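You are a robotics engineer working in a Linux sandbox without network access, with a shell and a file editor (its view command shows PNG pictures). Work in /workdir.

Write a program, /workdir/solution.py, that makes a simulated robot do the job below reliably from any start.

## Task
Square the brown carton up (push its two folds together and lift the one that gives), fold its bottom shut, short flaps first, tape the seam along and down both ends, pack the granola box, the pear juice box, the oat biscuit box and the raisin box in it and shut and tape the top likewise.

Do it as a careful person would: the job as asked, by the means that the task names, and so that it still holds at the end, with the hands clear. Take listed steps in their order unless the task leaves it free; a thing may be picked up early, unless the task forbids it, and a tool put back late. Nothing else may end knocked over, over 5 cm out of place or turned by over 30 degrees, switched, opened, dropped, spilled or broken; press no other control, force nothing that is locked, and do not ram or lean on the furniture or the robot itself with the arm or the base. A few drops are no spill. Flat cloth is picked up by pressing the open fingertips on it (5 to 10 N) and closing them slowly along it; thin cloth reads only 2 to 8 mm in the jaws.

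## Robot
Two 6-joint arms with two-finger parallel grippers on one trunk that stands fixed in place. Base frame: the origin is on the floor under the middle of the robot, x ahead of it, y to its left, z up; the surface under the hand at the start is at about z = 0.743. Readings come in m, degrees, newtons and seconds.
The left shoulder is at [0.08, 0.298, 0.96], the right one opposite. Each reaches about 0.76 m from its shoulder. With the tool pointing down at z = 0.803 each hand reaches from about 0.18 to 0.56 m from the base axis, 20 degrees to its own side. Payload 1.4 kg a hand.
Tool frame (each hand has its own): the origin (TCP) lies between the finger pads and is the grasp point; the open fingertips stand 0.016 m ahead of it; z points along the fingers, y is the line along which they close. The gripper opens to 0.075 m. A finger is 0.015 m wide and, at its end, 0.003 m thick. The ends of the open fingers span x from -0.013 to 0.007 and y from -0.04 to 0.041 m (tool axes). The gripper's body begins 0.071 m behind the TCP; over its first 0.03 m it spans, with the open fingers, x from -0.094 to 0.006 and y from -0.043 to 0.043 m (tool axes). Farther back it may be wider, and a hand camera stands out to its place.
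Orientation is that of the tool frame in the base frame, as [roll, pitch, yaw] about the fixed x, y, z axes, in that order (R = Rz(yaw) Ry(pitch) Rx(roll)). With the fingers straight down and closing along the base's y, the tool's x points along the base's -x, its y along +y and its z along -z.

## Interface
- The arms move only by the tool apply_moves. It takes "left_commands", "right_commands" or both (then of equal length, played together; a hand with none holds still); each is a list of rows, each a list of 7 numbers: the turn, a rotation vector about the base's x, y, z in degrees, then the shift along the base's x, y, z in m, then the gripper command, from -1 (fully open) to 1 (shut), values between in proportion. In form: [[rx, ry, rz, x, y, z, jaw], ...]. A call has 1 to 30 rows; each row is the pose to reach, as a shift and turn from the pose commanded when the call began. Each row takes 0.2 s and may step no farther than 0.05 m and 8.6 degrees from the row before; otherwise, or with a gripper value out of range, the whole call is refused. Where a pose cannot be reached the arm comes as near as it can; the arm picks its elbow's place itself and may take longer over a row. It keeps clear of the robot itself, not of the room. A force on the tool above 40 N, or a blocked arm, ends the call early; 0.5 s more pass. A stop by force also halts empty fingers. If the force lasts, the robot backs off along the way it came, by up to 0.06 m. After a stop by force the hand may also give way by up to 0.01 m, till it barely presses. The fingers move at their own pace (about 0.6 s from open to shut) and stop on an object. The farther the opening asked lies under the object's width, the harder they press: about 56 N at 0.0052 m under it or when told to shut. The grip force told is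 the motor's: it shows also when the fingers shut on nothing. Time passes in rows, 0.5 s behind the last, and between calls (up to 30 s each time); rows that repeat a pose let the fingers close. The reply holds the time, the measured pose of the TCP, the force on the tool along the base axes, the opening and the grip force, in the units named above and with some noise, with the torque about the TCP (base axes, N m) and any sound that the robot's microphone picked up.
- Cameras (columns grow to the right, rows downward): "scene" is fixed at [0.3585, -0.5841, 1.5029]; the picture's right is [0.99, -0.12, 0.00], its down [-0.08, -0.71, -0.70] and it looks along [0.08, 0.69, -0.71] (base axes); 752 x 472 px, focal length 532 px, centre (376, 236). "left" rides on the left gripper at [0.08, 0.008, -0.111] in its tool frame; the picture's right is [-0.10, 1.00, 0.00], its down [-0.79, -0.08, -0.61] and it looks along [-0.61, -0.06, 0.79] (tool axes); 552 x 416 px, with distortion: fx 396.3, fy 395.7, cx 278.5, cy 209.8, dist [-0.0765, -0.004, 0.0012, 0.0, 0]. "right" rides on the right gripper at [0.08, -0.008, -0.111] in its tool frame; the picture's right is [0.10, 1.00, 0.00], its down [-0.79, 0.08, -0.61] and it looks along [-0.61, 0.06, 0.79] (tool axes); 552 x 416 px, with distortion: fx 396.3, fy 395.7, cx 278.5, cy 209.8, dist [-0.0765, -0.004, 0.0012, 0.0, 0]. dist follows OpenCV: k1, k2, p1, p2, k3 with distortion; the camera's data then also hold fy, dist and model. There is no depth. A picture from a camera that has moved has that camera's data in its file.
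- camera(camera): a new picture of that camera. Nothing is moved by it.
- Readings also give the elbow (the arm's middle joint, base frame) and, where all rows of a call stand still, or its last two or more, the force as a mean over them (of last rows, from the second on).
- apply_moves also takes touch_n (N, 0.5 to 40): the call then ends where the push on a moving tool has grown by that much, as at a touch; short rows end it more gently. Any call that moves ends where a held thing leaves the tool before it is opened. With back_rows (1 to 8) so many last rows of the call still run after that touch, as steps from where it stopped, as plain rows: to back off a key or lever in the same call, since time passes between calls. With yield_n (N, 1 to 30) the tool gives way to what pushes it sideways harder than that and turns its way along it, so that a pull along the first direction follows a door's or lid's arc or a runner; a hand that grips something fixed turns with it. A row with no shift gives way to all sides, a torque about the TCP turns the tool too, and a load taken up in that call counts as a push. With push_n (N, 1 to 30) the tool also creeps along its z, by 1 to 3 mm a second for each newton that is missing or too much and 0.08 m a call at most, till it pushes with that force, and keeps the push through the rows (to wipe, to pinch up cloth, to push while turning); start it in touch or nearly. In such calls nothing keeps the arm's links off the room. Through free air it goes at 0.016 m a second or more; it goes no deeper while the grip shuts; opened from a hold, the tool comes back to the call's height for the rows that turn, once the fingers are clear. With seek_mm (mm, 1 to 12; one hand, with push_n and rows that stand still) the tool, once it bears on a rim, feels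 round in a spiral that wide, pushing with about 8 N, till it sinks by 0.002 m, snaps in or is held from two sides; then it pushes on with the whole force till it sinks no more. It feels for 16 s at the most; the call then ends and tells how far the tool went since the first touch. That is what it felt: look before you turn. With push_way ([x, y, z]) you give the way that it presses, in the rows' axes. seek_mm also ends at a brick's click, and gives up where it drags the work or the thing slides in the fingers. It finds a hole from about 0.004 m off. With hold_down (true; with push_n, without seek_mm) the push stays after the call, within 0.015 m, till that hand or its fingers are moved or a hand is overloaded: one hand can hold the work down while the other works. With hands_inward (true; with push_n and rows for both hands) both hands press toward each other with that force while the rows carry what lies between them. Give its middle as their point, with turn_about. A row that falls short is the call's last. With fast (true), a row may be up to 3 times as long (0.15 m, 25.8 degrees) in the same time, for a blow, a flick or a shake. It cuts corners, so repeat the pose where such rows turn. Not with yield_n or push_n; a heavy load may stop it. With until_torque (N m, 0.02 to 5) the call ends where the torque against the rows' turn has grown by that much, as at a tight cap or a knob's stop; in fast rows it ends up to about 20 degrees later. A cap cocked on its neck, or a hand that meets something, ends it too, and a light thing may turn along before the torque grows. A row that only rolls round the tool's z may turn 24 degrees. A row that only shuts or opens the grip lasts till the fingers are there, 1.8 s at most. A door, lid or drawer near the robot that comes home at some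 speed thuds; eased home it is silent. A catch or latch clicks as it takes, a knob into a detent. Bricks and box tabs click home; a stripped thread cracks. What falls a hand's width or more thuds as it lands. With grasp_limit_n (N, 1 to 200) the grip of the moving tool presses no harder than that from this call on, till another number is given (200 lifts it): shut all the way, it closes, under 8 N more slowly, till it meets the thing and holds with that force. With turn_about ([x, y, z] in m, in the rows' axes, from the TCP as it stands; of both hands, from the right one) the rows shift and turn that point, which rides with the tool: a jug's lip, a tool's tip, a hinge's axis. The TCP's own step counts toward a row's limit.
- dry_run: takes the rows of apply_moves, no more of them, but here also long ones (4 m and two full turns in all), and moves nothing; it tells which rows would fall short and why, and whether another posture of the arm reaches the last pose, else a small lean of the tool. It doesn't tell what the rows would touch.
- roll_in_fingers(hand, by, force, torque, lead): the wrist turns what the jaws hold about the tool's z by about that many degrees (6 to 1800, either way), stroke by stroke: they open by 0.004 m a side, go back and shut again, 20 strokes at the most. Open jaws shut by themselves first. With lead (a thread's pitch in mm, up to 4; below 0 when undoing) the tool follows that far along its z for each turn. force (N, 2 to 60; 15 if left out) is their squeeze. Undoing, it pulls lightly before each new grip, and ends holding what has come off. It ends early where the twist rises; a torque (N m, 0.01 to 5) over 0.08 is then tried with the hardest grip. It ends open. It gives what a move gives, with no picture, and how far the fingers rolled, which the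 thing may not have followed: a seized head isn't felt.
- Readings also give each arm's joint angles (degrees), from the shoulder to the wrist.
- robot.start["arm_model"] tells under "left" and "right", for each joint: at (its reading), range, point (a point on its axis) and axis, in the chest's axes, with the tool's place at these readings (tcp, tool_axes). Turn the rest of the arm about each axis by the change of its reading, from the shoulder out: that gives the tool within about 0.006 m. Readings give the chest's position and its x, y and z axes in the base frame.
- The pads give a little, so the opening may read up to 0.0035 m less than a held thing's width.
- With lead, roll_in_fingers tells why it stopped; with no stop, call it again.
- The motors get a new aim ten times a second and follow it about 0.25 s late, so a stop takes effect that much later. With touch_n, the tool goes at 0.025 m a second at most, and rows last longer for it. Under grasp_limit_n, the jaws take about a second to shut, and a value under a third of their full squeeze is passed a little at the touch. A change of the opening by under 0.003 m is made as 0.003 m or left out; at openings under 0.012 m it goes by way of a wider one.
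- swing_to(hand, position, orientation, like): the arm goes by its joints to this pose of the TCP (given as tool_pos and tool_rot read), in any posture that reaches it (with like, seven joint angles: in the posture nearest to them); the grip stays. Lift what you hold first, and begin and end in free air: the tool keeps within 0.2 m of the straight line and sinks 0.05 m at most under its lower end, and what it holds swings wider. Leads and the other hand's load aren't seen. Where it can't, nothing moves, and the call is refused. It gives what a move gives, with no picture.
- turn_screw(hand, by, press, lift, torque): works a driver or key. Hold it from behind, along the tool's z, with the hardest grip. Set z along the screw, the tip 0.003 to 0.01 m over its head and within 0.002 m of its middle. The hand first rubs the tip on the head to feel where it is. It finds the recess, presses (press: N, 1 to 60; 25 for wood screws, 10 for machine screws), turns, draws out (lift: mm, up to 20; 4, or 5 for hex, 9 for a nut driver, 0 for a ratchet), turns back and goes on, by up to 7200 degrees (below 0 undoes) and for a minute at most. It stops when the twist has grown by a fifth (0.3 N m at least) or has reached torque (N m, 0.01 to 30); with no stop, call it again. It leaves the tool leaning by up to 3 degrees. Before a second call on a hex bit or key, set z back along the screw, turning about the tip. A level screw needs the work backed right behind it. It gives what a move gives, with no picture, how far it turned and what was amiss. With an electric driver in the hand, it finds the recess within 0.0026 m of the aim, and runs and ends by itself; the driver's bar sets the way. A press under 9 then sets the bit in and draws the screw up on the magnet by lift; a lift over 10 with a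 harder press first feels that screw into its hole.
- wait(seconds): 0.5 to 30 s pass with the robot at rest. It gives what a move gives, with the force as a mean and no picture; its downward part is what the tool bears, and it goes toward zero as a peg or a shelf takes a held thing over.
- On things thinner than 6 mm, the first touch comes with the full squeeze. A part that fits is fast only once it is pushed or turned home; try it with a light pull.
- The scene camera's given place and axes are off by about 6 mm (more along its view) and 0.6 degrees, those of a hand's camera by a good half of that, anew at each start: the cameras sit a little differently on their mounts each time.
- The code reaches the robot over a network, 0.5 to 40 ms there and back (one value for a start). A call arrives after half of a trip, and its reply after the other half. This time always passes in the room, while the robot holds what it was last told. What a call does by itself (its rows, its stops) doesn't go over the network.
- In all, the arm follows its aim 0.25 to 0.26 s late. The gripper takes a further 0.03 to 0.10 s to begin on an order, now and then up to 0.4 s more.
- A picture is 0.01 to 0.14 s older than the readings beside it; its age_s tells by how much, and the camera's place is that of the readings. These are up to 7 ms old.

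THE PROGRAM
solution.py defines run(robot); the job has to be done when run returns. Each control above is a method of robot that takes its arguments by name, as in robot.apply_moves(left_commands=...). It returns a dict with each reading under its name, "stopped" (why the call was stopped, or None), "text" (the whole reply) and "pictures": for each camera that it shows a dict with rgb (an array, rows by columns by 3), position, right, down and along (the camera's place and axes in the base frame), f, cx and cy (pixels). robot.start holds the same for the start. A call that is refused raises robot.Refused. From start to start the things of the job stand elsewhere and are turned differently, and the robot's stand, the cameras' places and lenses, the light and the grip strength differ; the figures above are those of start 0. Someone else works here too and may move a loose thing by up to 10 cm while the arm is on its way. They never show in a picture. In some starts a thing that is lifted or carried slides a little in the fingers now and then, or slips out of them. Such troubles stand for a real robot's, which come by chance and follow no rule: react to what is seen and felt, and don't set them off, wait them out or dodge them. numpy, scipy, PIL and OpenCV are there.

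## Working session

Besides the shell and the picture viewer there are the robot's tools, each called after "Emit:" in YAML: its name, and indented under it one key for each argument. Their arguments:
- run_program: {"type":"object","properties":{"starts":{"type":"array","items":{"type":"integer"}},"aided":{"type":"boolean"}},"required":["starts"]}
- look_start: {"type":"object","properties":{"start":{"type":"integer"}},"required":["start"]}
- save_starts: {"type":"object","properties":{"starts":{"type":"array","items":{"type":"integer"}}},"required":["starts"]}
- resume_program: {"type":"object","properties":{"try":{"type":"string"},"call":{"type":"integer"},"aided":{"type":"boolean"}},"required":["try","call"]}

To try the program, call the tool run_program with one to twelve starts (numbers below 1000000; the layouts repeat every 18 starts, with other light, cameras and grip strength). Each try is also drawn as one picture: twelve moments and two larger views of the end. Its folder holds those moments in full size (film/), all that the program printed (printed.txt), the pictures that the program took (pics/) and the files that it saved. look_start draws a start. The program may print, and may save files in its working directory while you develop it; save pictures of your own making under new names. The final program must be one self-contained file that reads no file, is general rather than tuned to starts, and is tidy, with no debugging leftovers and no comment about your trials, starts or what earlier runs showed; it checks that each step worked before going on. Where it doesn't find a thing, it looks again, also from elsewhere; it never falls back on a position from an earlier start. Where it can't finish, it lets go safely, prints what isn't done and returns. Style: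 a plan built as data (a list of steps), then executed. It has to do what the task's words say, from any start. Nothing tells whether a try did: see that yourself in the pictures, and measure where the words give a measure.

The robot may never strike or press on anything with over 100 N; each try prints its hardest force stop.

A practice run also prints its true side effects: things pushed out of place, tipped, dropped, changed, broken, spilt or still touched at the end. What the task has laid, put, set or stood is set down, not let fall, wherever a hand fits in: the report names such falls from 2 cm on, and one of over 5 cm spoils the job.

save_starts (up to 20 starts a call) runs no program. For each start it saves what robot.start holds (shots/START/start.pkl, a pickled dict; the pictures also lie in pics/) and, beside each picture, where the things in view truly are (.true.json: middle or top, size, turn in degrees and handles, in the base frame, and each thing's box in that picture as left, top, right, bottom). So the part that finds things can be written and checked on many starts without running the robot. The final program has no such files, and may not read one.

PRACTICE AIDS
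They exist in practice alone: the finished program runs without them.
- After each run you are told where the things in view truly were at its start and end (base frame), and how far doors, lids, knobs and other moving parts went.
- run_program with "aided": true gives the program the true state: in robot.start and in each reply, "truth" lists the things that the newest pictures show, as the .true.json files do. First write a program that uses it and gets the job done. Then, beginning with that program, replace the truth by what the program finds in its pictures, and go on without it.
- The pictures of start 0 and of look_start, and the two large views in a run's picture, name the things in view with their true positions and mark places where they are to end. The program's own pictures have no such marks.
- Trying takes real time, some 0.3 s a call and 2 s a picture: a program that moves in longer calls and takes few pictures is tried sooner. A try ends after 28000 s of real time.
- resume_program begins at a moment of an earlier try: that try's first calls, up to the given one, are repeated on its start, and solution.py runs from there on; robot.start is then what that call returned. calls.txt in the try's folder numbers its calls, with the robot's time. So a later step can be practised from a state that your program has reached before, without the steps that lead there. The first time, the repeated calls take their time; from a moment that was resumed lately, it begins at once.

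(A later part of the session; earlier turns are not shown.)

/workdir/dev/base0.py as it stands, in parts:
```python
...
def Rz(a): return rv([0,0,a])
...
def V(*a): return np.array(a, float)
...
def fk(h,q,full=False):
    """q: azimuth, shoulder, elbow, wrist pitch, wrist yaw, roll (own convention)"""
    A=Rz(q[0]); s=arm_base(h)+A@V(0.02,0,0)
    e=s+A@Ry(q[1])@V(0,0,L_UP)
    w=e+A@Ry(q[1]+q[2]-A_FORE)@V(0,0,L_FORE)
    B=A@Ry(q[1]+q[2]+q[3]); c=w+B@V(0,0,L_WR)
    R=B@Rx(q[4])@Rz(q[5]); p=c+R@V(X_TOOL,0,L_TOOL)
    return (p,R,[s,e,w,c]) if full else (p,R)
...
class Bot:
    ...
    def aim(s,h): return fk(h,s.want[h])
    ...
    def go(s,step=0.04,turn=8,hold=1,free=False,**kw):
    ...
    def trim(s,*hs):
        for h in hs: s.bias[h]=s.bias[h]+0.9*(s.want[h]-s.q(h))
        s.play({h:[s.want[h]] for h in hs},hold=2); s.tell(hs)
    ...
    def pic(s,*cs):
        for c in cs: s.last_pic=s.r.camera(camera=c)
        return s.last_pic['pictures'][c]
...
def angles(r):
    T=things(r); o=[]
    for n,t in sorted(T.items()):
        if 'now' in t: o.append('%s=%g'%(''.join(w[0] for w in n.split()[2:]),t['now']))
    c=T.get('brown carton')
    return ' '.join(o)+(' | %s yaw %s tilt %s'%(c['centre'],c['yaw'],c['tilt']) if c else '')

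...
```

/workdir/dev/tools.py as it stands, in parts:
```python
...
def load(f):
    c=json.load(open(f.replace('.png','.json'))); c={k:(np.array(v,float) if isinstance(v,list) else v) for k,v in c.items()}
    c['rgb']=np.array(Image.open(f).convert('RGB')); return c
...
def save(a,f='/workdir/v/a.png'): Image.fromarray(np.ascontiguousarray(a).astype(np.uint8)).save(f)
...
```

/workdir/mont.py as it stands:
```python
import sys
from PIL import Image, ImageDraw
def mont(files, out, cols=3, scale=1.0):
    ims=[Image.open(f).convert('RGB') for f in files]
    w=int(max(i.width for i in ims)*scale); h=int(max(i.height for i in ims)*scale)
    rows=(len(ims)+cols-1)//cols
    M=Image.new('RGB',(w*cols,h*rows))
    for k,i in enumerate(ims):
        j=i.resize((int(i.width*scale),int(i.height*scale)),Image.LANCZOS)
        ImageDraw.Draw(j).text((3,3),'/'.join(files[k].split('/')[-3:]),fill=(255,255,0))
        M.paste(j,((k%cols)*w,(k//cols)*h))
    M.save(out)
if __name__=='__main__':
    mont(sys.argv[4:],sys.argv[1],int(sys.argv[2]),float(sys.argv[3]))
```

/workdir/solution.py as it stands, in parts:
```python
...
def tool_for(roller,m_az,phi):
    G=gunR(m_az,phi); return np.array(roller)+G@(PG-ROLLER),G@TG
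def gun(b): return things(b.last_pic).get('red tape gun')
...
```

Emit:
run_program:
  starts: [6]
  aided: true

```text
start 6: the program ran to its end; ended at 49 s after 37 calls; force stops 0; side effects: bp gun is still touched; picture: runs/006_start6/film.png
truly, at the start (base frame, m): brown carton middle [0.402, -0.086, 0.74], turned -83.0 degrees; granola box middle [0.474, 0.134, 0.756], turned 169.0 degrees; brown carton inside top [0.358, -0.092, 0.827], turned -83.0 degrees; pear juice box middle [0.35, 0.105, 0.756], turned 166.0 degrees; oat biscuit box middle [0.487, 0.322, 0.753], turned -23.0 degrees; raisin box middle [0.331, 0.196, 0.75], turned 13.0 degrees; brown carton left bottom flap middle [0.308, -0.063, 0.747], turned to 0.0 degrees (shut 90.0, open 0.0); brown carton front bottom flap middle [0.309, -0.098, 0.74], turned to 0.0 degrees (shut 90.0, open 0.0); brown carton left wall middle [0.398, -0.051, 0.747], turned to 2.0 degrees (shut 90.0, open 0.0); brown carton left top flap middle [0.487, -0.04, 0.747], turned to 0.0 degrees (shut 90.0, open 0.0); brown carton back bottom flap middle [0.33, -0.266, 0.75], turned to 0.0 degrees (shut 90.0, open 0.0); brown carton front top flap middle [0.495, -0.074, 0.74], turned to 0.0 degrees (shut 90.0, open 0.0); brown carton back wall middle [0.423, -0.255, 0.75], turned to 178.0 degrees (shut 90.0, open 0.0); brown carton right bottom flap middle [0.338, -0.301, 0.743], turned to -0.0 degrees (shut 90.0, open 0.0); brown carton right wall middle [0.428, -0.29, 0.743], turned to 2.0 degrees (shut 90.0, open 0.0); brown carton back top flap middle [0.516, -0.243, 0.75], turned to 0.0 degrees (shut 90.0, open 0.0)
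truly, at the end (base frame, m): brown carton inside top [0.358, -0.092, 0.827], turned -83.0 degrees; oat biscuit box middle [0.487, 0.322, 0.753], turned -23.0 degrees; raisin box middle [0.331, 0.196, 0.75], turned 13.0 degrees; red tape gun middle [0.507, -0.197, 0.903], turned 48.0 degrees; brown carton left bottom flap middle [0.308, -0.063, 0.747], turned to 0.0 degrees (shut 90.0, open 0.0); brown carton left wall middle [0.398, -0.051, 0.747], turned to 2.0 degrees (shut 90.0, open 0.0); brown carton front bottom flap middle [0.309, -0.098, 0.74], turned to -0.0 degrees (shut 90.0, open 0.0); brown carton back top flap middle [0.516, -0.243, 0.749], turned to 0.4 degrees (shut 90.0, open 0.0); brown carton right top flap middle [0.517, -0.278, 0.743], turned to -0.1 degrees (shut 90.0, open 0.0); brown carton back wall middle [0.423, -0.255, 0.75], turned to 178.0 degrees (shut 90.0, open 0.0); brown carton front top flap middle [0.495, -0.074, 0.74], turned to 0.0 degrees (shut 90.0, open 0.0); brown carton left top flap middle [0.487, -0.04, 0.747], turned to 0.0 degrees (shut 90.0, open 0.0); brown carton right wall middle [0.428, -0.29, 0.743], turned to 2.0 degrees (shut 90.0, open 0.0); brown carton back bottom flap middle [0.33, -0.266, 0.75], turned to 0.0 degrees (shut 90.0, open 0.0); brown carton right bottom flap middle [0.338, -0.301, 0.743], turned to -0.0 degrees (shut 90.0, open 0.0); leaflet middle [0.788, -0.123, 0.871], turned -83.0 degrees
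truly, parts that move: brown carton left bottom flap turns from 90 (shut) to 0 (open) degrees: 0 at the start, 0 to 0 on the way, 0 at the end; brown carton front bottom flap turns from 90 (shut) to 0 (open) degrees: 0 at the start, 0 to 0 on the way, -0 at the end; brown carton left wall turns from 90 (shut) to 0 (open) degrees: 2 at the start, 2 to 2 on the way, 2 at the end; brown carton left top flap turns from 90 (shut) to 0 (open) degrees: 0 at the start, 0 to 0 on the way, 0 at the end; brown carton back bottom flap turns from 90 (shut) to 0 (open) degrees: 0 at the start, 0 to 0 on the way, 0 at the end; brown carton front top flap turns from 90 (shut) to 0 (open) degrees: 0 at the start, 0 to 0 on the way, 0 at the end; brown carton back wall turns from 90 (shut) to 0 (open) degrees: 178 at the start, 178 to 178 on the way, 178 at the end; brown carton right bottom flap turns from 90 (shut) to 0 (open) degrees: -0 at the start, -0 to -0 on the way, -0 at the end
```

```bash
cd /workdir; cat > show.sh <<'E'
#!/bin/bash
# show.sh [cols scale] : latest run's out.txt + montage of its pictures
d=$(ls -d runs/* | tail -1); echo $d; cut -c1-${W:-260} $d/out.txt
python3 mont.py v/a.png ${1:-4} ${2:-0.65} $(ls $d/pics/*png | grep -v /000 | tail -${N:-12})
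E
chmod +x show.sh; N=9 ./show.sh 3 0.85
```

```text
runs/006_start6
  t=3.5 l [0.287 0.034 0.9  ] err [-2.  4. -4.] lag [-0.2 -0.2 -0.2 -0.7 -0.   0.4] F [ 2.7 -2.8  0.6] op 0.0751
  t=3.5 r [ 0.405 -0.565  0.865] err [-0. -3.  2.] lag [ 0.3  0.1  0.3  0.  -0.2 -0.3] F [-6.6  3.4  0.1] op 0.0559
  t=4.7 r [ 0.399 -0.562  0.799] err [-6.  0. -4.] lag [ 0.4 -0.3 -0.6 -0.2 -0.  -0. ] F [-0.1 -1.3  1.2] op 0.0559
  t=6.0 r [ 0.401 -0.564  0.763] err [-4. -2. -0.] lag [ 0.4  0.2 -0.4  0.  -0.1  0. ] F [ 0.4 -1.2  2.3] op 0.0559
  t=7.7 r [ 0.401 -0.563  0.762] err [-4. -1. -1.] lag [ 0.4  0.1 -0.5 -0.   0.2  0.2] F [-1.1 -0.5  3.4] op 0.0218
53.9
  t=10.4 r [ 0.407 -0.582  0.763] err [ 2. -0. -0.] lag [-0.  -0.1  0.1  0.5  0.2 -0.6] F [-3.1  3.1 -0.5] op 0.0218
  t=11.9 r [ 0.406 -0.582  0.763] err [ 1.  0. -0.] lag [-0.  -0.1  0.2 -0.   0.2 -0.3] F [-3.4  3.2  1. ] op 0.0559
  t=13.4 r [ 0.407 -0.583  0.863] err [ 2. -1. -0.] lag [-0.  -0.1  0.1  0.4  0.2 -0.1] F [-0.4  0.9 -1.8] op 0.0559
{'name': 'red tape gun', 'centre': [0.457, -0.51, 0.767], 'size': [0.307, 0.125, 0.058], 'yaw': 43.0, 'tilt': 0, 'foot_top_z': [0.738, 0.796], 'handles': [[0.4, -0.586, 0.767]]}
  t=18.9 r [ 0.424 -0.563  0.858] err [-2.  2. -5.] lag [-0.1 -0.5 -0.2  0.  -0.2  0.4] F [ 4.2 -3.5  0.6] op 0.0559
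  t=20.1 r [ 0.422 -0.561  0.8  ] err [-4.  4. -3.] lag [ 0.   0.1 -0.9 -0.2 -0.1 -0.2] F [ 1.1 -0.9  1.2] op 0.0559
  t=21.2 r [ 0.422 -0.562  0.761] err [-3.  2. -2.] lag [ 0.1 -0.1 -0.5 -0.2  0.  -0.1] F [ 0.5 -0.3  1. ] op 0.0559
  t=22.7 r [ 0.423 -0.563  0.761] err [-3.  1. -2.] lag [ 0.1  0.  -0.6  0.2  0.   0. ] F [-0.3 -0.4  1.6] op 0.0218
53.4
  t=25.4 r [ 0.389 -0.536  0.898] err [ -7.  -2. -15.] lag [ 0.1 -1.3 -0.8  0.3 -2.  -0.5] F [-0.8  1.3 -7.3] op 0.0218
{'name': 'red tape gun', 'centre': [0.422, -0.486, 0.902], 'size': [0.307, 0.125, 0.058], 'yaw': 41.0, 'tilt': 2, 'foot_top_z': [0.867, 0.938], 'handles': [[0.363, -0.561, 0.905]]}
  t=31.0 r [ 0.516 -0.328  0.99 ] err [-12.   3. -41.] lag [-0.1 -1.6 -1.2 -5.4 -0.2 -0.3] F [ 4.5 -1.1 -4.4] op 0.0218
  t=32.1 r [ 0.522 -0.329  1.022] err [-5.  1. -9.] lag [-0.2 -1.1 -2.3 -5.3 -0.2 -0.6] F [ 2.7 -0.8 -3.9] op 0.0218
{'name': 'red tape gun', 'centre': [0.508, -0.345, 0.961], 'size': [0.307, 0.125, 0.058], 'yaw': 143.0, 'tilt': 87, 'foot_top_z': [0.804, 1.119], 'handles': [[0.511, -0.331, 1.055]]}
  t=33.8 r [ 0.524 -0.33   0.985] err [-3.  1. -6.] lag [-0.2 -1.3 -1.5 -5.8 -0.2 -0.4] F [ 0.2 -0.4 -1.3] op 0.0218
  t=35.3 r [ 0.525 -0.33   0.967] err [-3.  1. -4.] lag [-0.2 -1.2 -1.5 -5.6 -0.  -0.3] F [ 0.2  0.1 -1.5] op 0.0218
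  t=36.6 r [ 0.527 -0.329  0.959] err [-1.  1.  3.] lag [-0.3 -0.8 -1.1 -5.2 -0.1 -0.3] F [-0.2 -0.3 -0.5] op 0.0218
  t=38.0 r [ 0.532 -0.33   0.96 ] err [ 4.  1. 19.] lag [-0.2 -0.5 -0.9 -2.2  0.  -0.3] F [ 0.  -1.1  2.2] op 0.0218
{'name': 'red tape gun', 'centre': [0.524, -0.347, 0.901], 'size': [0.307, 0.125, 0.058], 'yaw': 25.0, 'tilt': 93, 'foot_top_z': [0.745, 1.057], 'handles': [[0.518, -0.332, 0.995]]}
  t=40.2 r [ 0.53  -0.304  0.961] err [ 6. -3. 20.] lag [ 0.3 -0.7 -0.5 -2.1 -0.  -0.6] F [ 3.4 -0.9 -2.6] op 0.0218
btf=0.4 bw=178 fbf=-0 ftf=0 lbf=0 ltf=0 lw=2 rbf=0 rtf=0 rw=2
  t=42.3 r [ 0.527 -0.273  0.962] err [ 6. -2. 21.] lag [ 0.2 -0.6 -0.6 -2.1  0.  -0.4] F [ 4.4 -0.9 -2.7] op 0.0218
bbf=0 btf=0.4 bw=178 fbf=-0 ftf=0 lbf=0 ltf=0 lw=2 rtf=0 rw=2
  t=44.4 r [ 0.524 -0.242  0.963] err [ 7. -1. 22.] lag [ 0.2 -0.7 -0.6 -1.6  0.1 -0.7] F [ 3.6 -0.1 -2. ] op 0.0218
bbf=0 btf=0.4 bw=178 fbf=-0 ftf=0 lbf=0 ltf=0 lw=2 rtf=-0.1 rw=2
  t=46.6 r [ 0.519 -0.212  0.962] err [ 6. -0. 21.] lag [ 0.2 -0.5 -0.8 -1.7  0.  -0.8] F [-4.  -1.5 -0.3] op 0.0218
bbf=0 btf=0.4 bw=178 fbf=-0 ftf=0 lbf=0 ltf=0 lw=2 rtf=-0.1 rw=2
  t=48.9 r [ 0.516 -0.182  0.962] err [ 6.  0. 21.] lag [ 0.2 -0.6 -0.7 -1.8  0.  -0.8] F [-4.5 -2.2 -0.5] op 0.0218
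bbf=0 btf=0.4 bw=178 fbf=-0 ftf=0 lbf=0 ltf=0 lw=2 rtf=-0.1 rw=2
{'name': 'red tape gun', 'centre': [0.507, -0.197, 0.903], 'size': [0.307, 0.125, 0.058], 'yaw': 48.0, 'tilt': 93, 'foot_top_z': [0.745, 1.06], 'handles': [[0.501, -0.185, 0.997]]} dict_keys(['brown carton inside', 'oat biscuit box', 'raisin box', 'red tape gu
```

View /workdir/v/a.png

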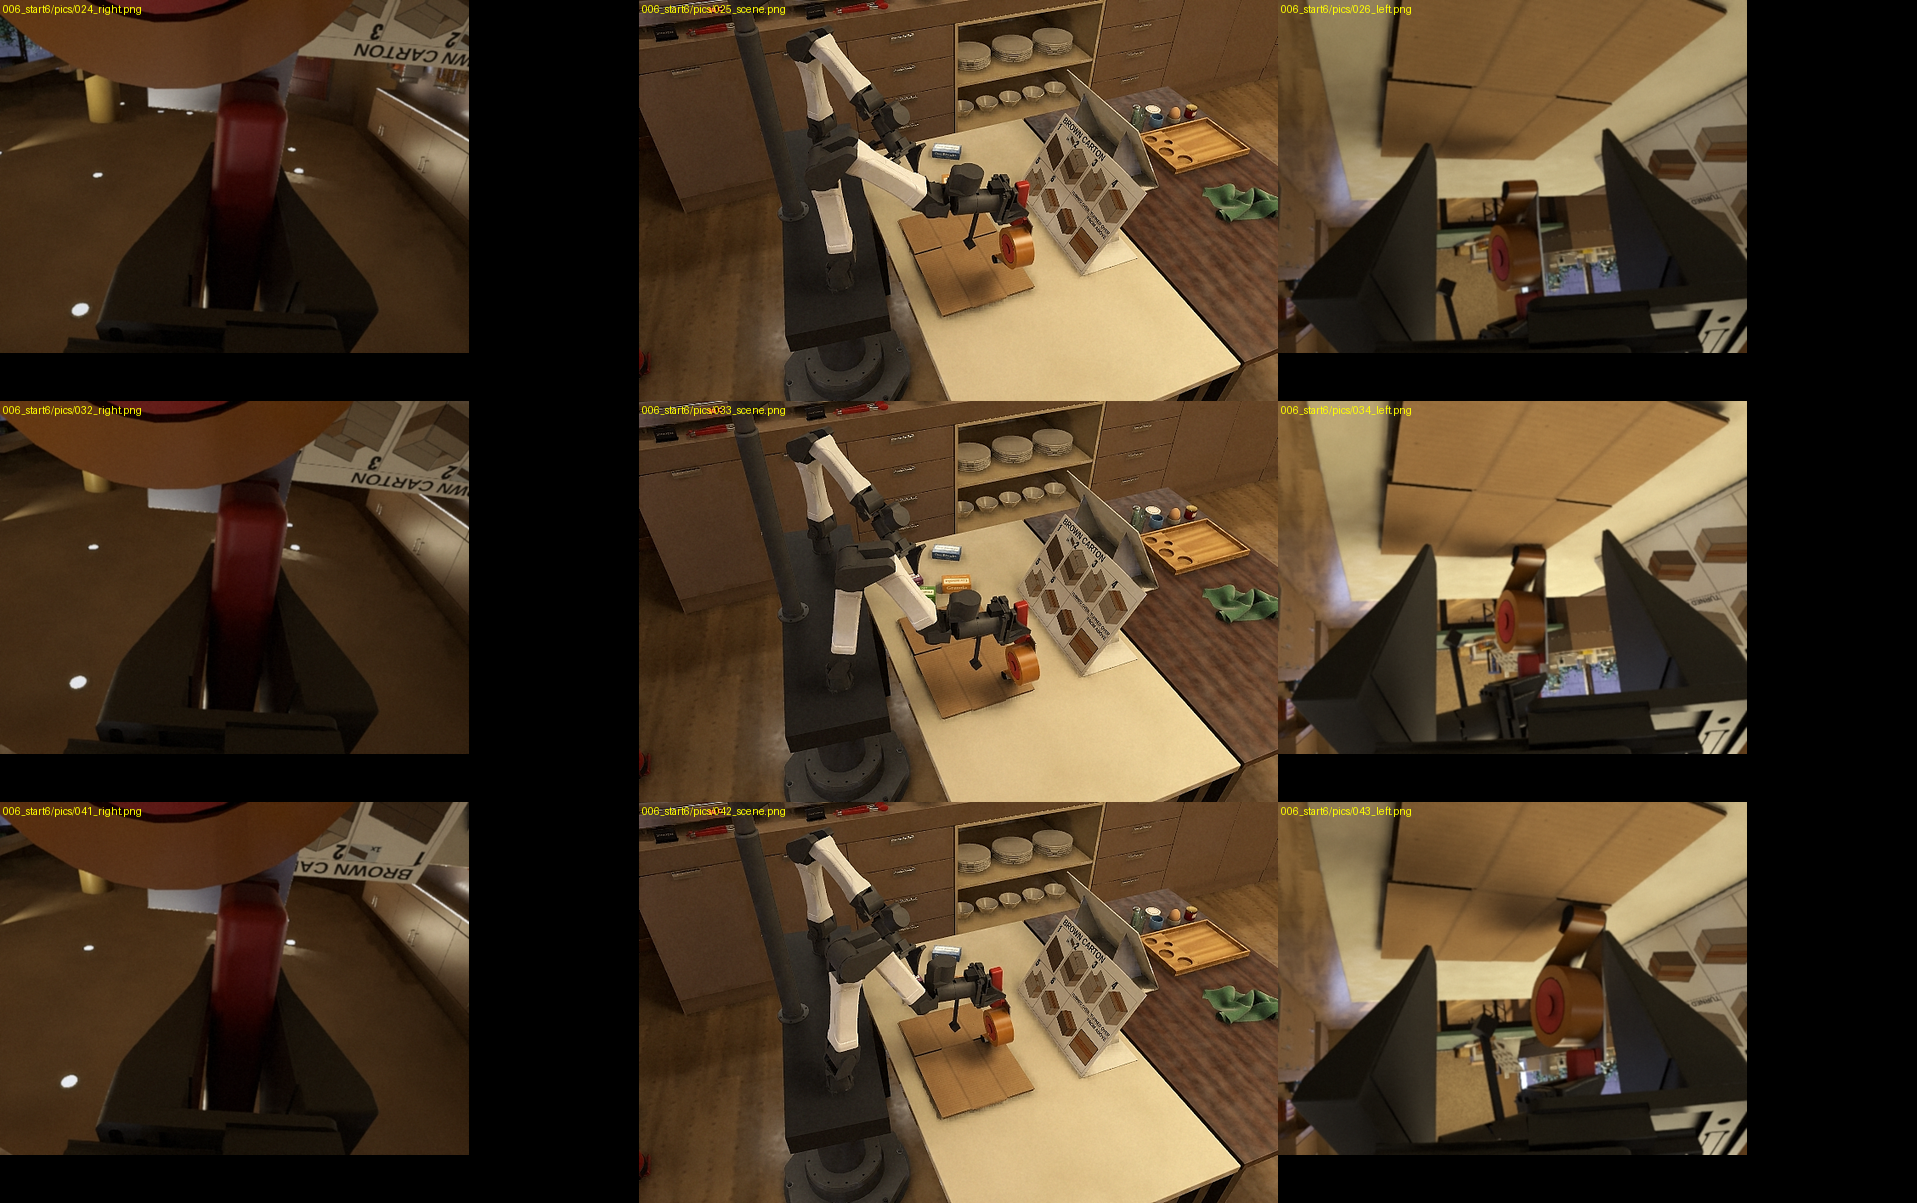

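```bash
cd /workdir; cat > mk.py <<'E'
import sys,pickle,glob
# mk.py exp [runprefix time] -> solution.py (experiment), prints call number to resume from
s=open('dev/base0.py').read()+''.join(open('dev/%s.py'%e).read() for e in sys.argv[1].split(','))
if len(sys.argv)>2:
    d=glob.glob('runs/%s*'%sys.argv[2])[0]; t=float(sys.argv[3])
    L=[x for x in pickle.load(open(d+'/log.pkl','rb')) if x[1]['time_s']<=t+0.01][-1]
    c=[l.split() for l in open(d+'/calls.txt') if l[0].isdigit()]
    print(d,[x[0] for x in c if abs(float(x[1])-L[1]['time_s'])<0.11 and x[3]!='camera'])
    s+='\nSTATE=%r\n'%L[0]
open('solution.py','w').write(s)
E
cat > dev/e4.py <<'E'
def main(b):
    h='right'; m=Rz(97)@V(1,0,0); o=V(0.50,-0.33,0)
    b.go(right=(b.aim(h)[0]+V(0,0,0.06),))
    b.go(right=tool_for(o+V(0,0,0.79),97,10))
    b.go(right=tool_for(o+V(0,0,0.755),97,10))
    base=b.bias[h].copy()
    def press(F,pt):
        q=b.want[h]; p,R=fk(h,q); loc=R.T@(pt-p); tau=np.zeros(6)
        for i in range(6):
            d=np.zeros(6); d[i]=0.01; p2,R2=fk(h,q+d); tau[i]=F@(p2+R2@loc-pt)/np.radians(0.01)
        b.bias[h]=base+np.degrees(tau/V(80,80,80,10,10,10))
    press(V(0,0,-8),o+V(0,0,0.755))
    b.go(right=(None,),hold=4)
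    b.pic('left'); print(gun(b))
    for d,phi in ((0.03,10),(0.06,10),(0.07,35),(0.12,35),(0.16,20)):
        b.go(right=tool_for(o+V(0,0,0.755)+m*d,97,phi),step=0.005,hold=2,turn=3); print(angles(b.last))
        b.pic('left'); print(gun(b))
    b.pic('scene')
E
python3 mk.py e3,e4 006 48.9
```

```text
runs/006_start6 ['34']
```

Emit:
resume_program:
  try: "runs/006_start6"
  call: 34
  aided: true

```text
start 6: the program ran to its end; ended at 71 s after 16 calls; force stops 0; side effects: bp gun is still touched; picture: runs/007_start6/film.png
truly, at the start (base frame, m): brown carton middle [0.402, -0.086, 0.74], turned -83.0 degrees; granola box middle [0.474, 0.134, 0.756], turned 169.0 degrees; brown carton inside top [0.358, -0.092, 0.827], turned -83.0 degrees; pear juice box middle [0.35, 0.105, 0.756], turned 166.0 degrees; oat biscuit box middle [0.487, 0.322, 0.753], turned -23.0 degrees; raisin box middle [0.331, 0.196, 0.75], turned 13.0 degrees; brown carton left bottom flap middle [0.308, -0.063, 0.747], turned to 0.0 degrees (shut 90.0, open 0.0); brown carton front bottom flap middle [0.309, -0.098, 0.74], turned to 0.0 degrees (shut 90.0, open 0.0); brown carton left wall middle [0.398, -0.051, 0.747], turned to 2.0 degrees (shut 90.0, open 0.0); brown carton left top flap middle [0.487, -0.04, 0.747], turned to 0.0 degrees (shut 90.0, open 0.0); brown carton back bottom flap middle [0.33, -0.266, 0.75], turned to 0.0 degrees (shut 90.0, open 0.0); brown carton front top flap middle [0.495, -0.074, 0.74], turned to 0.0 degrees (shut 90.0, open 0.0); brown carton back wall middle [0.423, -0.255, 0.75], turned to 178.0 degrees (shut 90.0, open 0.0); brown carton right bottom flap middle [0.338, -0.301, 0.743], turned to -0.0 degrees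 (shut 90.0, open 0.0); brown carton right wall middle [0.428, -0.29, 0.743], turned to 2.0 degrees (shut 90.0, open 0.0); brown carton back top flap middle [0.516, -0.243, 0.75], turned to 0.0 degrees (shut 90.0, open 0.0)
truly, at the end (base frame, m): granola box middle [0.474, 0.134, 0.756], turned 169.0 degrees; brown carton inside top [0.358, -0.092, 0.827], turned -83.0 degrees; pear juice box middle [0.35, 0.105, 0.756], turned 166.0 degrees; oat biscuit box middle [0.487, 0.322, 0.753], turned -23.0 degrees; raisin box middle [0.331, 0.196, 0.75], turned 13.0 degrees; red tape gun middle [0.483, -0.27, 0.876], turned 97.0 degrees; brown carton left bottom flap middle [0.308, -0.063, 0.747], turned to 0.0 degrees (shut 90.0, open 0.0); brown carton back top flap middle [0.516, -0.243, 0.749], turned to 0.4 degrees (shut 90.0, open 0.0); brown carton right top flap middle [0.517, -0.278, 0.743], turned to -0.1 degrees (shut 90.0, open 0.0); brown carton back wall middle [0.423, -0.255, 0.75], turned to 178.0 degrees (shut 90.0, open 0.0); brown carton left wall middle [0.397, -0.051, 0.747], turned to 2.0 degrees (shut 90.0, open 0.0); brown carton right wall middle [0.428, -0.29, 0.743], turned to 2.0 degrees (shut 90.0, open 0.0); brown carton front bottom flap middle [0.309, -0.098, 0.74], turned to -0.0 degrees (shut 90.0, open 0.0); brown carton back bottom flap middle [0.33, -0.267, 0.75], turned to 0.0 degrees (shut 90.0, open 0.0); brown carton right bottom flap middle [0.339, -0.301, 0.743], turned to -0.0 degrees (shut 90.0, open 0.0); brown carton left top flap middle [0.487, -0.04, 0.747], turned to -0.0 degrees (shut 90.0, open 0.0)
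truly, parts that move: brown carton left bottom flap turns from 90 (shut) to 0 (open) degrees: 0 at the start, 0 to 0 on the way, 0 at the end; brown carton front bottom flap turns from 90 (shut) to 0 (open) degrees: 0 at the start, 0 to 0 on the way, -0 at the end; brown carton left wall turns from 90 (shut) to 0 (open) degrees: 2 at the start, 2 to 2 on the way, 2 at the end; brown carton left top flap turns from 90 (shut) to 0 (open) degrees: 0 at the start, 0 to 0 on the way, -0 at the end; brown carton back bottom flap turns from 90 (shut) to 0 (open) degrees: 0 at the start, 0 to 0 on the way, 0 at the end; brown carton front top flap turns from 90 (shut) to 0 (open) degrees: 0 at the start, 0 to 0.2 on the way, 0.2 at the end; brown carton back wall turns from 90 (shut) to 0 (open) degrees: 178 at the start, 178 to 178 on the way, 178 at the end; brown carton right bottom flap turns from 90 (shut) to 0 (open) degrees: -0 at the start, -0 to -0 on the way, -0 at the end
```

```bash
cd /workdir; N=7 ./show.sh 4 0.7
```

```text
runs/007_start6
  t=50.2 r [ 0.51  -0.184  1.002] err [ 0. -2.  1.] lag [ 0.3 -1.3 -1.6 -3.7  0.2 -0.9] F [-0.2 -0.8 -8.5] op 0.0218
  t=52.3 r [ 0.508 -0.397  0.977] err [-4. -2. -5.] lag [ 0.2 -1.1 -1.7 -5.7 -0.7  0.2] F [-4.5  2.9 -4.4] op 0.0218
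  t=53.4 r [ 0.51  -0.397  0.949] err [-2. -2.  1.] lag [ 0.3 -1.1 -1.4 -4.7  0.1 -0.5] F [ 0.6 -0.4 -1. ] op 0.0218
  t=55.1 r [ 0.51  -0.397  0.945] err [-2. -2. -2.] lag [ 0.3  0.6  0.2  3.9  1.2 -3.9] F [-0.9  0.5  6.3] op 0.0218
{'name': 'red tape gun', 'centre': [0.499, -0.399, 0.886], 'size': [0.307, 0.125, 0.058], 'yaw': 99.0, 'tilt': 89, 'foot_top_z': [0.723, 1.05], 'handles': [[0.5, -0.403, 0.981]]}
  t=57.5 r [ 0.507 -0.374  0.948] err [-1. -8.  1.] lag [ 0.5  1.   0.4  3.6 -0.1 -2.9] F [ 2.6 -3.2  2.7] op 0.0218
btf=0.2 bw=178 fbf=-0 ftf=0.2 lbf=0 ltf=-0 lw=2 rtf=0.1 rw=2 | [0.402, -0.086, 0.744] yaw -83.0 tilt 2
{'name': 'red tape gun', 'centre': [0.496, -0.38, 0.889], 'size': [0.307, 0.125, 0.058], 'yaw': 96.0, 'tilt': 90, 'foot_top_z': [0.726, 1.052], 'handles': [[0.496, -0.381, 0.984]]}
  t=59.8 r [ 0.505 -0.344  0.95 ] err [-0. -9.  3.] lag [ 0.3  1.1  0.3  4.1 -0.7 -2.3] F [ 2.7 -3.3  2.7] op 0.0218
btf=0.2 bw=178 fbf=-0 lbf=0 ltf=-0 lw=2 rbf=-0 rtf=0.1 rw=2 | [0.402, -0.086, 0.744] yaw -83.0 tilt 2
{'name': 'red tape gun', 'centre': [0.494, -0.352, 0.891], 'size': [0.307, 0.125, 0.058], 'yaw': 93.0, 'tilt': 90, 'foot_top_z': [0.729, 1.053], 'handles': [[0.493, -0.351, 0.986]]}
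  t=63.9 r [ 0.514 -0.411  0.899] err [  1. -11.  -2.] lag [ 0.5  0.8  1.1  2.2 -1.1 -3.5] F [-2.1  0.5  4. ] op 0.0218
btf=0.2 bw=178 fbf=-0 lbf=0 ltf=-0 lw=2 rbf=-0 rtf=0.1 rw=2 | [0.402, -0.086, 0.744] yaw -83.0 tilt 2
{'name': 'red tape gun', 'centre': [0.501, -0.389, 0.844], 'size': [0.307, 0.125, 0.058], 'yaw': 95.0, 'tilt': 89, 'foot_top_z': [0.684, 1.005], 'handles': [[0.505, -0.432, 0.929]]}
  t=66.8 r [ 0.506 -0.365  0.9  ] err [ -1. -15.  -1.] lag [ 1.   0.6  0.3  3.9 -1.5 -4.1] F [ 2.8 -4.2  0.1] op 0.0218
bbf=0 btf=0.3 bw=178 fbf=-0 lbf=0 lw=2 rbf=-0 rtf=0.1 rw=2 | [0.402, -0.086, 0.744] yaw -83.0 tilt 2
{'name': 'red tape gun', 'centre': [0.494, -0.344, 0.845], 'size': [0.307, 0.125, 0.058], 'yaw': 93.0, 'tilt': 90, 'foot_top_z': [0.685, 1.005], 'handles': [[0.496, -0.387, 0.93]]}
  t=71.4 r [ 0.496 -0.276  0.934] err [ 0. -7.  1.] lag [ 0.3  0.7  0.3  4.3 -0.2 -3.5] F [ 3.2 -0.4 -0.7] op 0.0218
bbf=0 btf=0.4 bw=178 fbf=-0 lbf=0 lw=2 rbf=-0 rtf=-0.1 rw=2 | [0.402, -0.086, 0.74] yaw -83.0 tilt 0
{'name': 'red tape gun', 'centre': [0.483, -0.27, 0.876], 'size': [0.307, 0.125, 0.058], 'yaw': 97.0, 'tilt': 89, 'foot_top_z': [0.709, 1.042], 'handles': [[0.486, -0.289, 0.969]]}
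```

View /workdir/v/a.png

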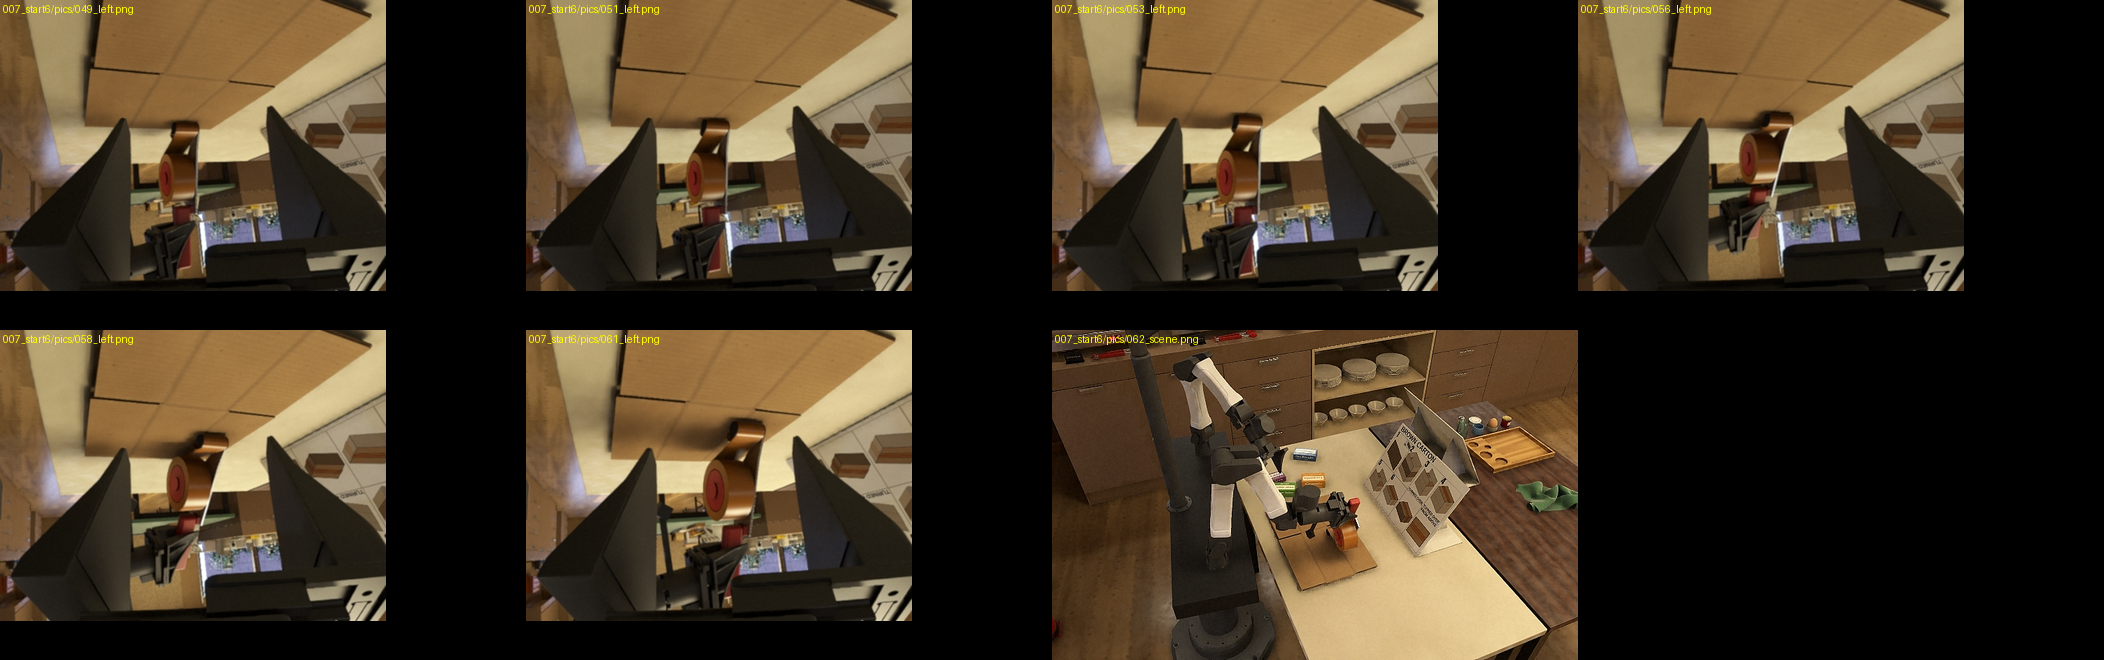

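```bash
cd /workdir; cat > crop.py <<'E'
import sys
from PIL import Image
# crop.py scale file l t r b [file l t r b ...]
s=float(sys.argv[1]); a=sys.argv[2:]; ims=[]
while a:
    i=Image.open(a[0]).convert('RGB').crop(tuple(map(int,a[1:5]))); ims.append(i.resize((int(i.width*s),int(i.height*s)),Image.LANCZOS)); a=a[5:]
M=Image.new('RGB',(sum(i.width for i in ims),max(i.height for i in ims))); x=0
for i in ims: M.paste(i,(x,0)); x+=i.width
M.save('v/a.png')
E
python3 crop.py 3.5 runs/007_start6/pics/062_scene.png 320 210 500 390 runs/007_start6/pics/061_left.png 200 110 400 290
```

```text
(no output)
```

View /workdir/v/a.png

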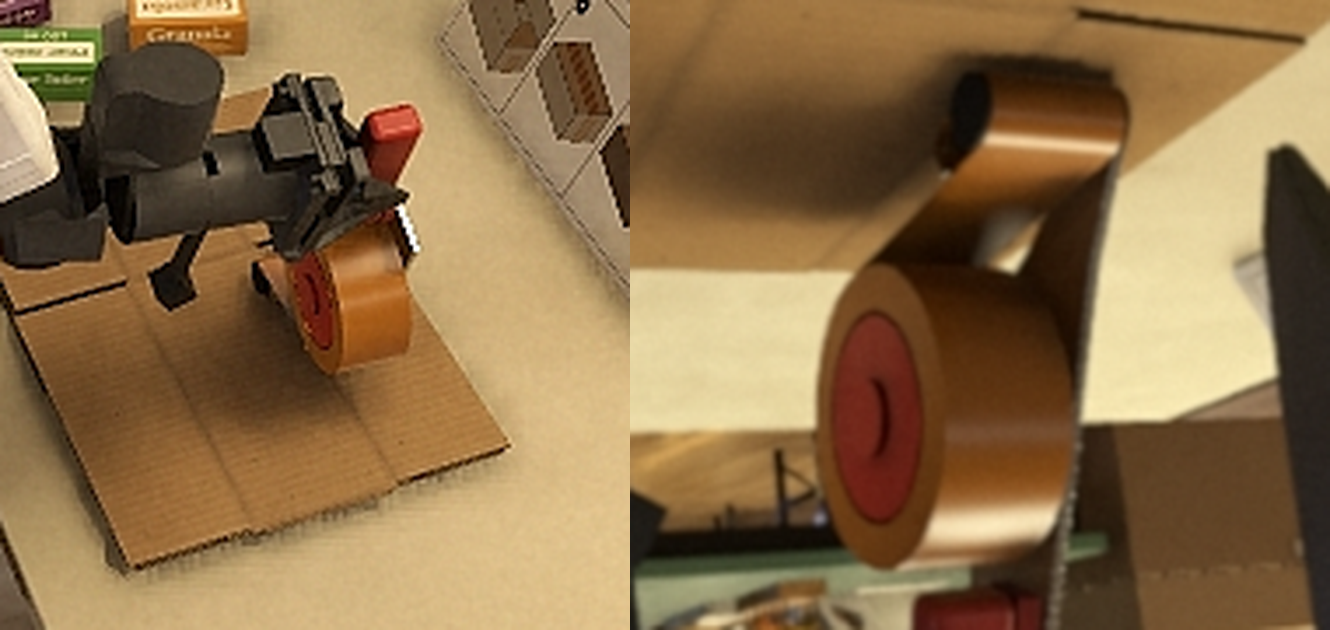

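```bash
cd /workdir; cat >> dev/base0.py <<'E'
def push_bias(h,q,F,pt):
    p,R=fk(h,q); loc=R.T@(pt-p); tau=np.zeros(6)
    for i in range(6):
        d=np.zeros(6); d[i]=0.01; p2,R2=fk(h,q+d); tau[i]=np.dot(F,p2+R2@loc-pt)/np.radians(0.01)
    return np.degrees(tau/V(80,80,80,10,10,10))
E
cat > dev/e4.py <<'E'
def main(b):
    h='right'; base=b.bias[h].copy()
    c=V(0.402,-0.086,0); X=Rz(-83)@V(1,0,0); Z=Rz(7)@V(1,0,0)
    def stroke(o,az,phi,d,F=8):
        m=Rz(az)@V(1,0,0)
        b.bias[h]=push_bias(h,b.want[h],V(0,0,4),b.aim(h)[0])
        b.go(right=(b.aim(h)[0]+V(0,0,0.05),))
        b.go(right=tool_for(o+V(0,0,0.80),az,phi))
        b.trim(h); base=b.bias[h].copy()
        b.go(right=tool_for(o+V(0,0,0.76),az,phi))
        b.bias[h]=base+push_bias(h,b.want[h],V(0,0,-F),o+V(0,0,0.76))
        b.go(right=(None,),hold=4)
        b.go(right=tool_for(o+V(0,0,0.76)+m*d,az,phi),step=0.008,hold=2,turn=3); print(angles(b.last))
        b.pic('scene','left')
    stroke(c+X*0.20+Z*0.0,97,-25,0.08)
    stroke(c+X*0.05+Z*0.0,97,0,-0.08)
    stroke(c+X*0.22+Z*0.125,97,0,0.1,5)
    stroke(c-X*0.035+Z*0.06,175,-15,0.09)
E
python3 mk.py e3,e4 006 48.9
```

```text
runs/006_start6 ['34']
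```

Emit:
resume_program:
  try: "runs/006_start6"
  call: 34
  aided: true

```text
start 6: the program ran to its end; ended at 91 s after 32 calls; force stops 0; side effects: bp gun is still touched; picture: runs/008_start6/film.png
truly, at the start (base frame, m): brown carton middle [0.402, -0.086, 0.74], turned -83.0 degrees; granola box middle [0.474, 0.134, 0.756], turned 169.0 degrees; brown carton inside top [0.358, -0.092, 0.827], turned -83.0 degrees; pear juice box middle [0.35, 0.105, 0.756], turned 166.0 degrees; oat biscuit box middle [0.487, 0.322, 0.753], turned -23.0 degrees; raisin box middle [0.331, 0.196, 0.75], turned 13.0 degrees; brown carton left bottom flap middle [0.308, -0.063, 0.747], turned to 0.0 degrees (shut 90.0, open 0.0); brown carton front bottom flap middle [0.309, -0.098, 0.74], turned to 0.0 degrees (shut 90.0, open 0.0); brown carton left wall middle [0.398, -0.051, 0.747], turned to 2.0 degrees (shut 90.0, open 0.0); brown carton left top flap middle [0.487, -0.04, 0.747], turned to 0.0 degrees (shut 90.0, open 0.0); brown carton back bottom flap middle [0.33, -0.266, 0.75], turned to 0.0 degrees (shut 90.0, open 0.0); brown carton front top flap middle [0.495, -0.074, 0.74], turned to 0.0 degrees (shut 90.0, open 0.0); brown carton back wall middle [0.423, -0.255, 0.75], turned to 178.0 degrees (shut 90.0, open 0.0); brown carton right bottom flap middle [0.338, -0.301, 0.743], turned to -0.0 degrees (shut 90.0, open 0.0); brown carton right wall middle [0.428, -0.29, 0.743], turned to 2.0 degrees (shut 90.0, open 0.0); brown carton back top flap middle [0.516, -0.243, 0.75], turned to 0.0 degrees (shut 90.0, open 0.0)
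truly, at the end (base frame, m): granola box middle [0.474, 0.134, 0.756], turned 169.0 degrees; brown carton inside top [0.358, -0.092, 0.827], turned -83.0 degrees; pear juice box middle [0.35, 0.105, 0.756], turned 166.0 degrees; oat biscuit box middle [0.487, 0.322, 0.753], turned -23.0 degrees; red tape gun middle [0.382, -0.046, 0.91], turned -15.0 degrees; brown carton left bottom flap middle [0.308, -0.062, 0.747], turned to 0.0 degrees (shut 90.0, open 0.0); brown carton left wall middle [0.398, -0.051, 0.747], turned to 2.0 degrees (shut 90.0, open 0.0); brown carton front bottom flap middle [0.309, -0.098, 0.74], turned to 0.1 degrees (shut 90.0, open 0.0); brown carton left top flap middle [0.487, -0.04, 0.746], turned to 0.3 degrees (shut 90.0, open 0.0); brown carton front top flap middle [0.495, -0.074, 0.74], turned to 0.0 degrees (shut 90.0, open 0.0); brown carton back wall middle [0.423, -0.255, 0.75], turned to 178.0 degrees (shut 90.0, open 0.0); brown carton back bottom flap middle [0.33, -0.266, 0.75], turned to -0.0 degrees (shut 90.0, open 0.0); brown carton back top flap middle [0.516, -0.243, 0.749], turned to 0.4 degrees (shut 90.0, open 0.0); brown carton right wall middle [0.428, -0.29, 0.743], turned to 2.0 degrees (shut 90.0, open 0.0); brown carton right bottom flap middle [0.338, -0.301, 0.743], turned to 0.0 degrees (shut 90.0, open 0.0); brown carton right top flap middle [0.517, -0.278, 0.743], turned to -0.1 degrees (shut 90.0, open 0.0)
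truly, parts that move: brown carton left bottom flap turns from 90 (shut) to 0 (open) degrees: 0 at the start, 0 to 0 on the way, 0 at the end; brown carton front bottom flap turns from 90 (shut) to 0 (open) degrees: 0 at the start, 0 to 0.1 on the way, 0.1 at the end; brown carton left wall turns from 90 (shut) to 0 (open) degrees: 2 at the start, 2 to 2 on the way, 2 at the end; brown carton left top flap turns from 90 (shut) to 0 (open) degrees: 0 at the start, -0.1 to 0.3 on the way, 0.3 at the end; brown carton back bottom flap turns from 90 (shut) to 0 (open) degrees: 0 at the start, 0 to 0 on the way, -0 at the end; brown carton front top flap turns from 90 (shut) to 0 (open) degrees: 0 at the start, 0 to 0.4 on the way, 0 at the end; brown carton back wall turns from 90 (shut) to 0 (open) degrees: 178 at the start, 178 to 178 on the way, 178 at the end; brown carton right bottom flap turns from 90 (shut) to 0 (open) degrees: -0 at the start, -0 to -0 on the way, 0 at the end
```

```bash
cd /workdir; N=8 ./show.sh 4 0.68 | grep -B2 -E "bw=|rror|!!"
```

```text
  t=55.6 r [ 0.423 -0.228  0.955] err [-0.  0. -1.] lag [-0.1  0.6  0.7  5.6 -0.6  2.2] F [-0.1 -0.7  7.8] op 0.0218
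  t=58.8 r [ 0.414 -0.158  0.953] err [ 1. -9. -2.] lag [ 0.4  0.6  1.2  3.7 -2.2  4.8] F [-1.2 -3.9  6. ] op 0.0218
bbf=0 btf=0.2 bw=178 fbf=0.1 ftf=-0 lbf=0 ltf=0 lw=2 rbf=0 rtf=0.1 rw=2
--
  t=66.0 r [ 0.416 -0.165  0.959] err [-0.  2. -2.] lag [-0.   0.7  1.   7.   0.5 -2.1] F [-1.  -0.4  7. ] op 0.0218
  t=68.9 r [ 0.422 -0.24   0.958] err [-3.  6. -4.] lag [-0.5  1.4  0.8  5.8  0.5 -4.1] F [3.8 2.4 2.9] op 0.0218
bbf=0 btf=0.2 bw=178 fbf=0.1 ftf=0.4 lbf=0 ltf=-0.1 lw=2 rbf=0 rw=2
--
  t=75.9 r [ 0.561 -0.32   0.958] err [-0. -1. -3.] lag [ 0.1  0.3 -0.6  0.5  0.1 -1.1] F [ 0.  -0.5  2.6] op 0.0218
  t=79.4 r [ 0.551 -0.221  0.961] err [ 2. -0.  0.] lag [ 0.   0.1 -0.3  1.2 -0.3 -1. ] F [ 0.9 -0.3 -0.7] op 0.0218
bbf=-0 btf=0.4 bw=178 fbf=0.1 ftf=0.4 lbf=0 ltf=-0.1 lw=2 rtf=-0 rw=2
--
  t=87.6 r [ 0.435 -0.036  0.964] err [-1.  2.  1.] lag [-0.2  1.4  0.8  3.8  1.5  0.4] F [ 0.  -1.4  8. ] op 0.0218
  t=90.9 r [ 0.352 -0.031  0.963] err [ 5. -1.  1.] lag [0.1 1.  0.7 4.8 0.5 1. ] F [3.5 0.8 2. ] op 0.0218
bbf=-0 btf=0.4 bw=178 fbf=0.1 ftf=0 lbf=0 ltf=0.3 lw=2 rbf=0 rtf=-0.1 rw=2
```

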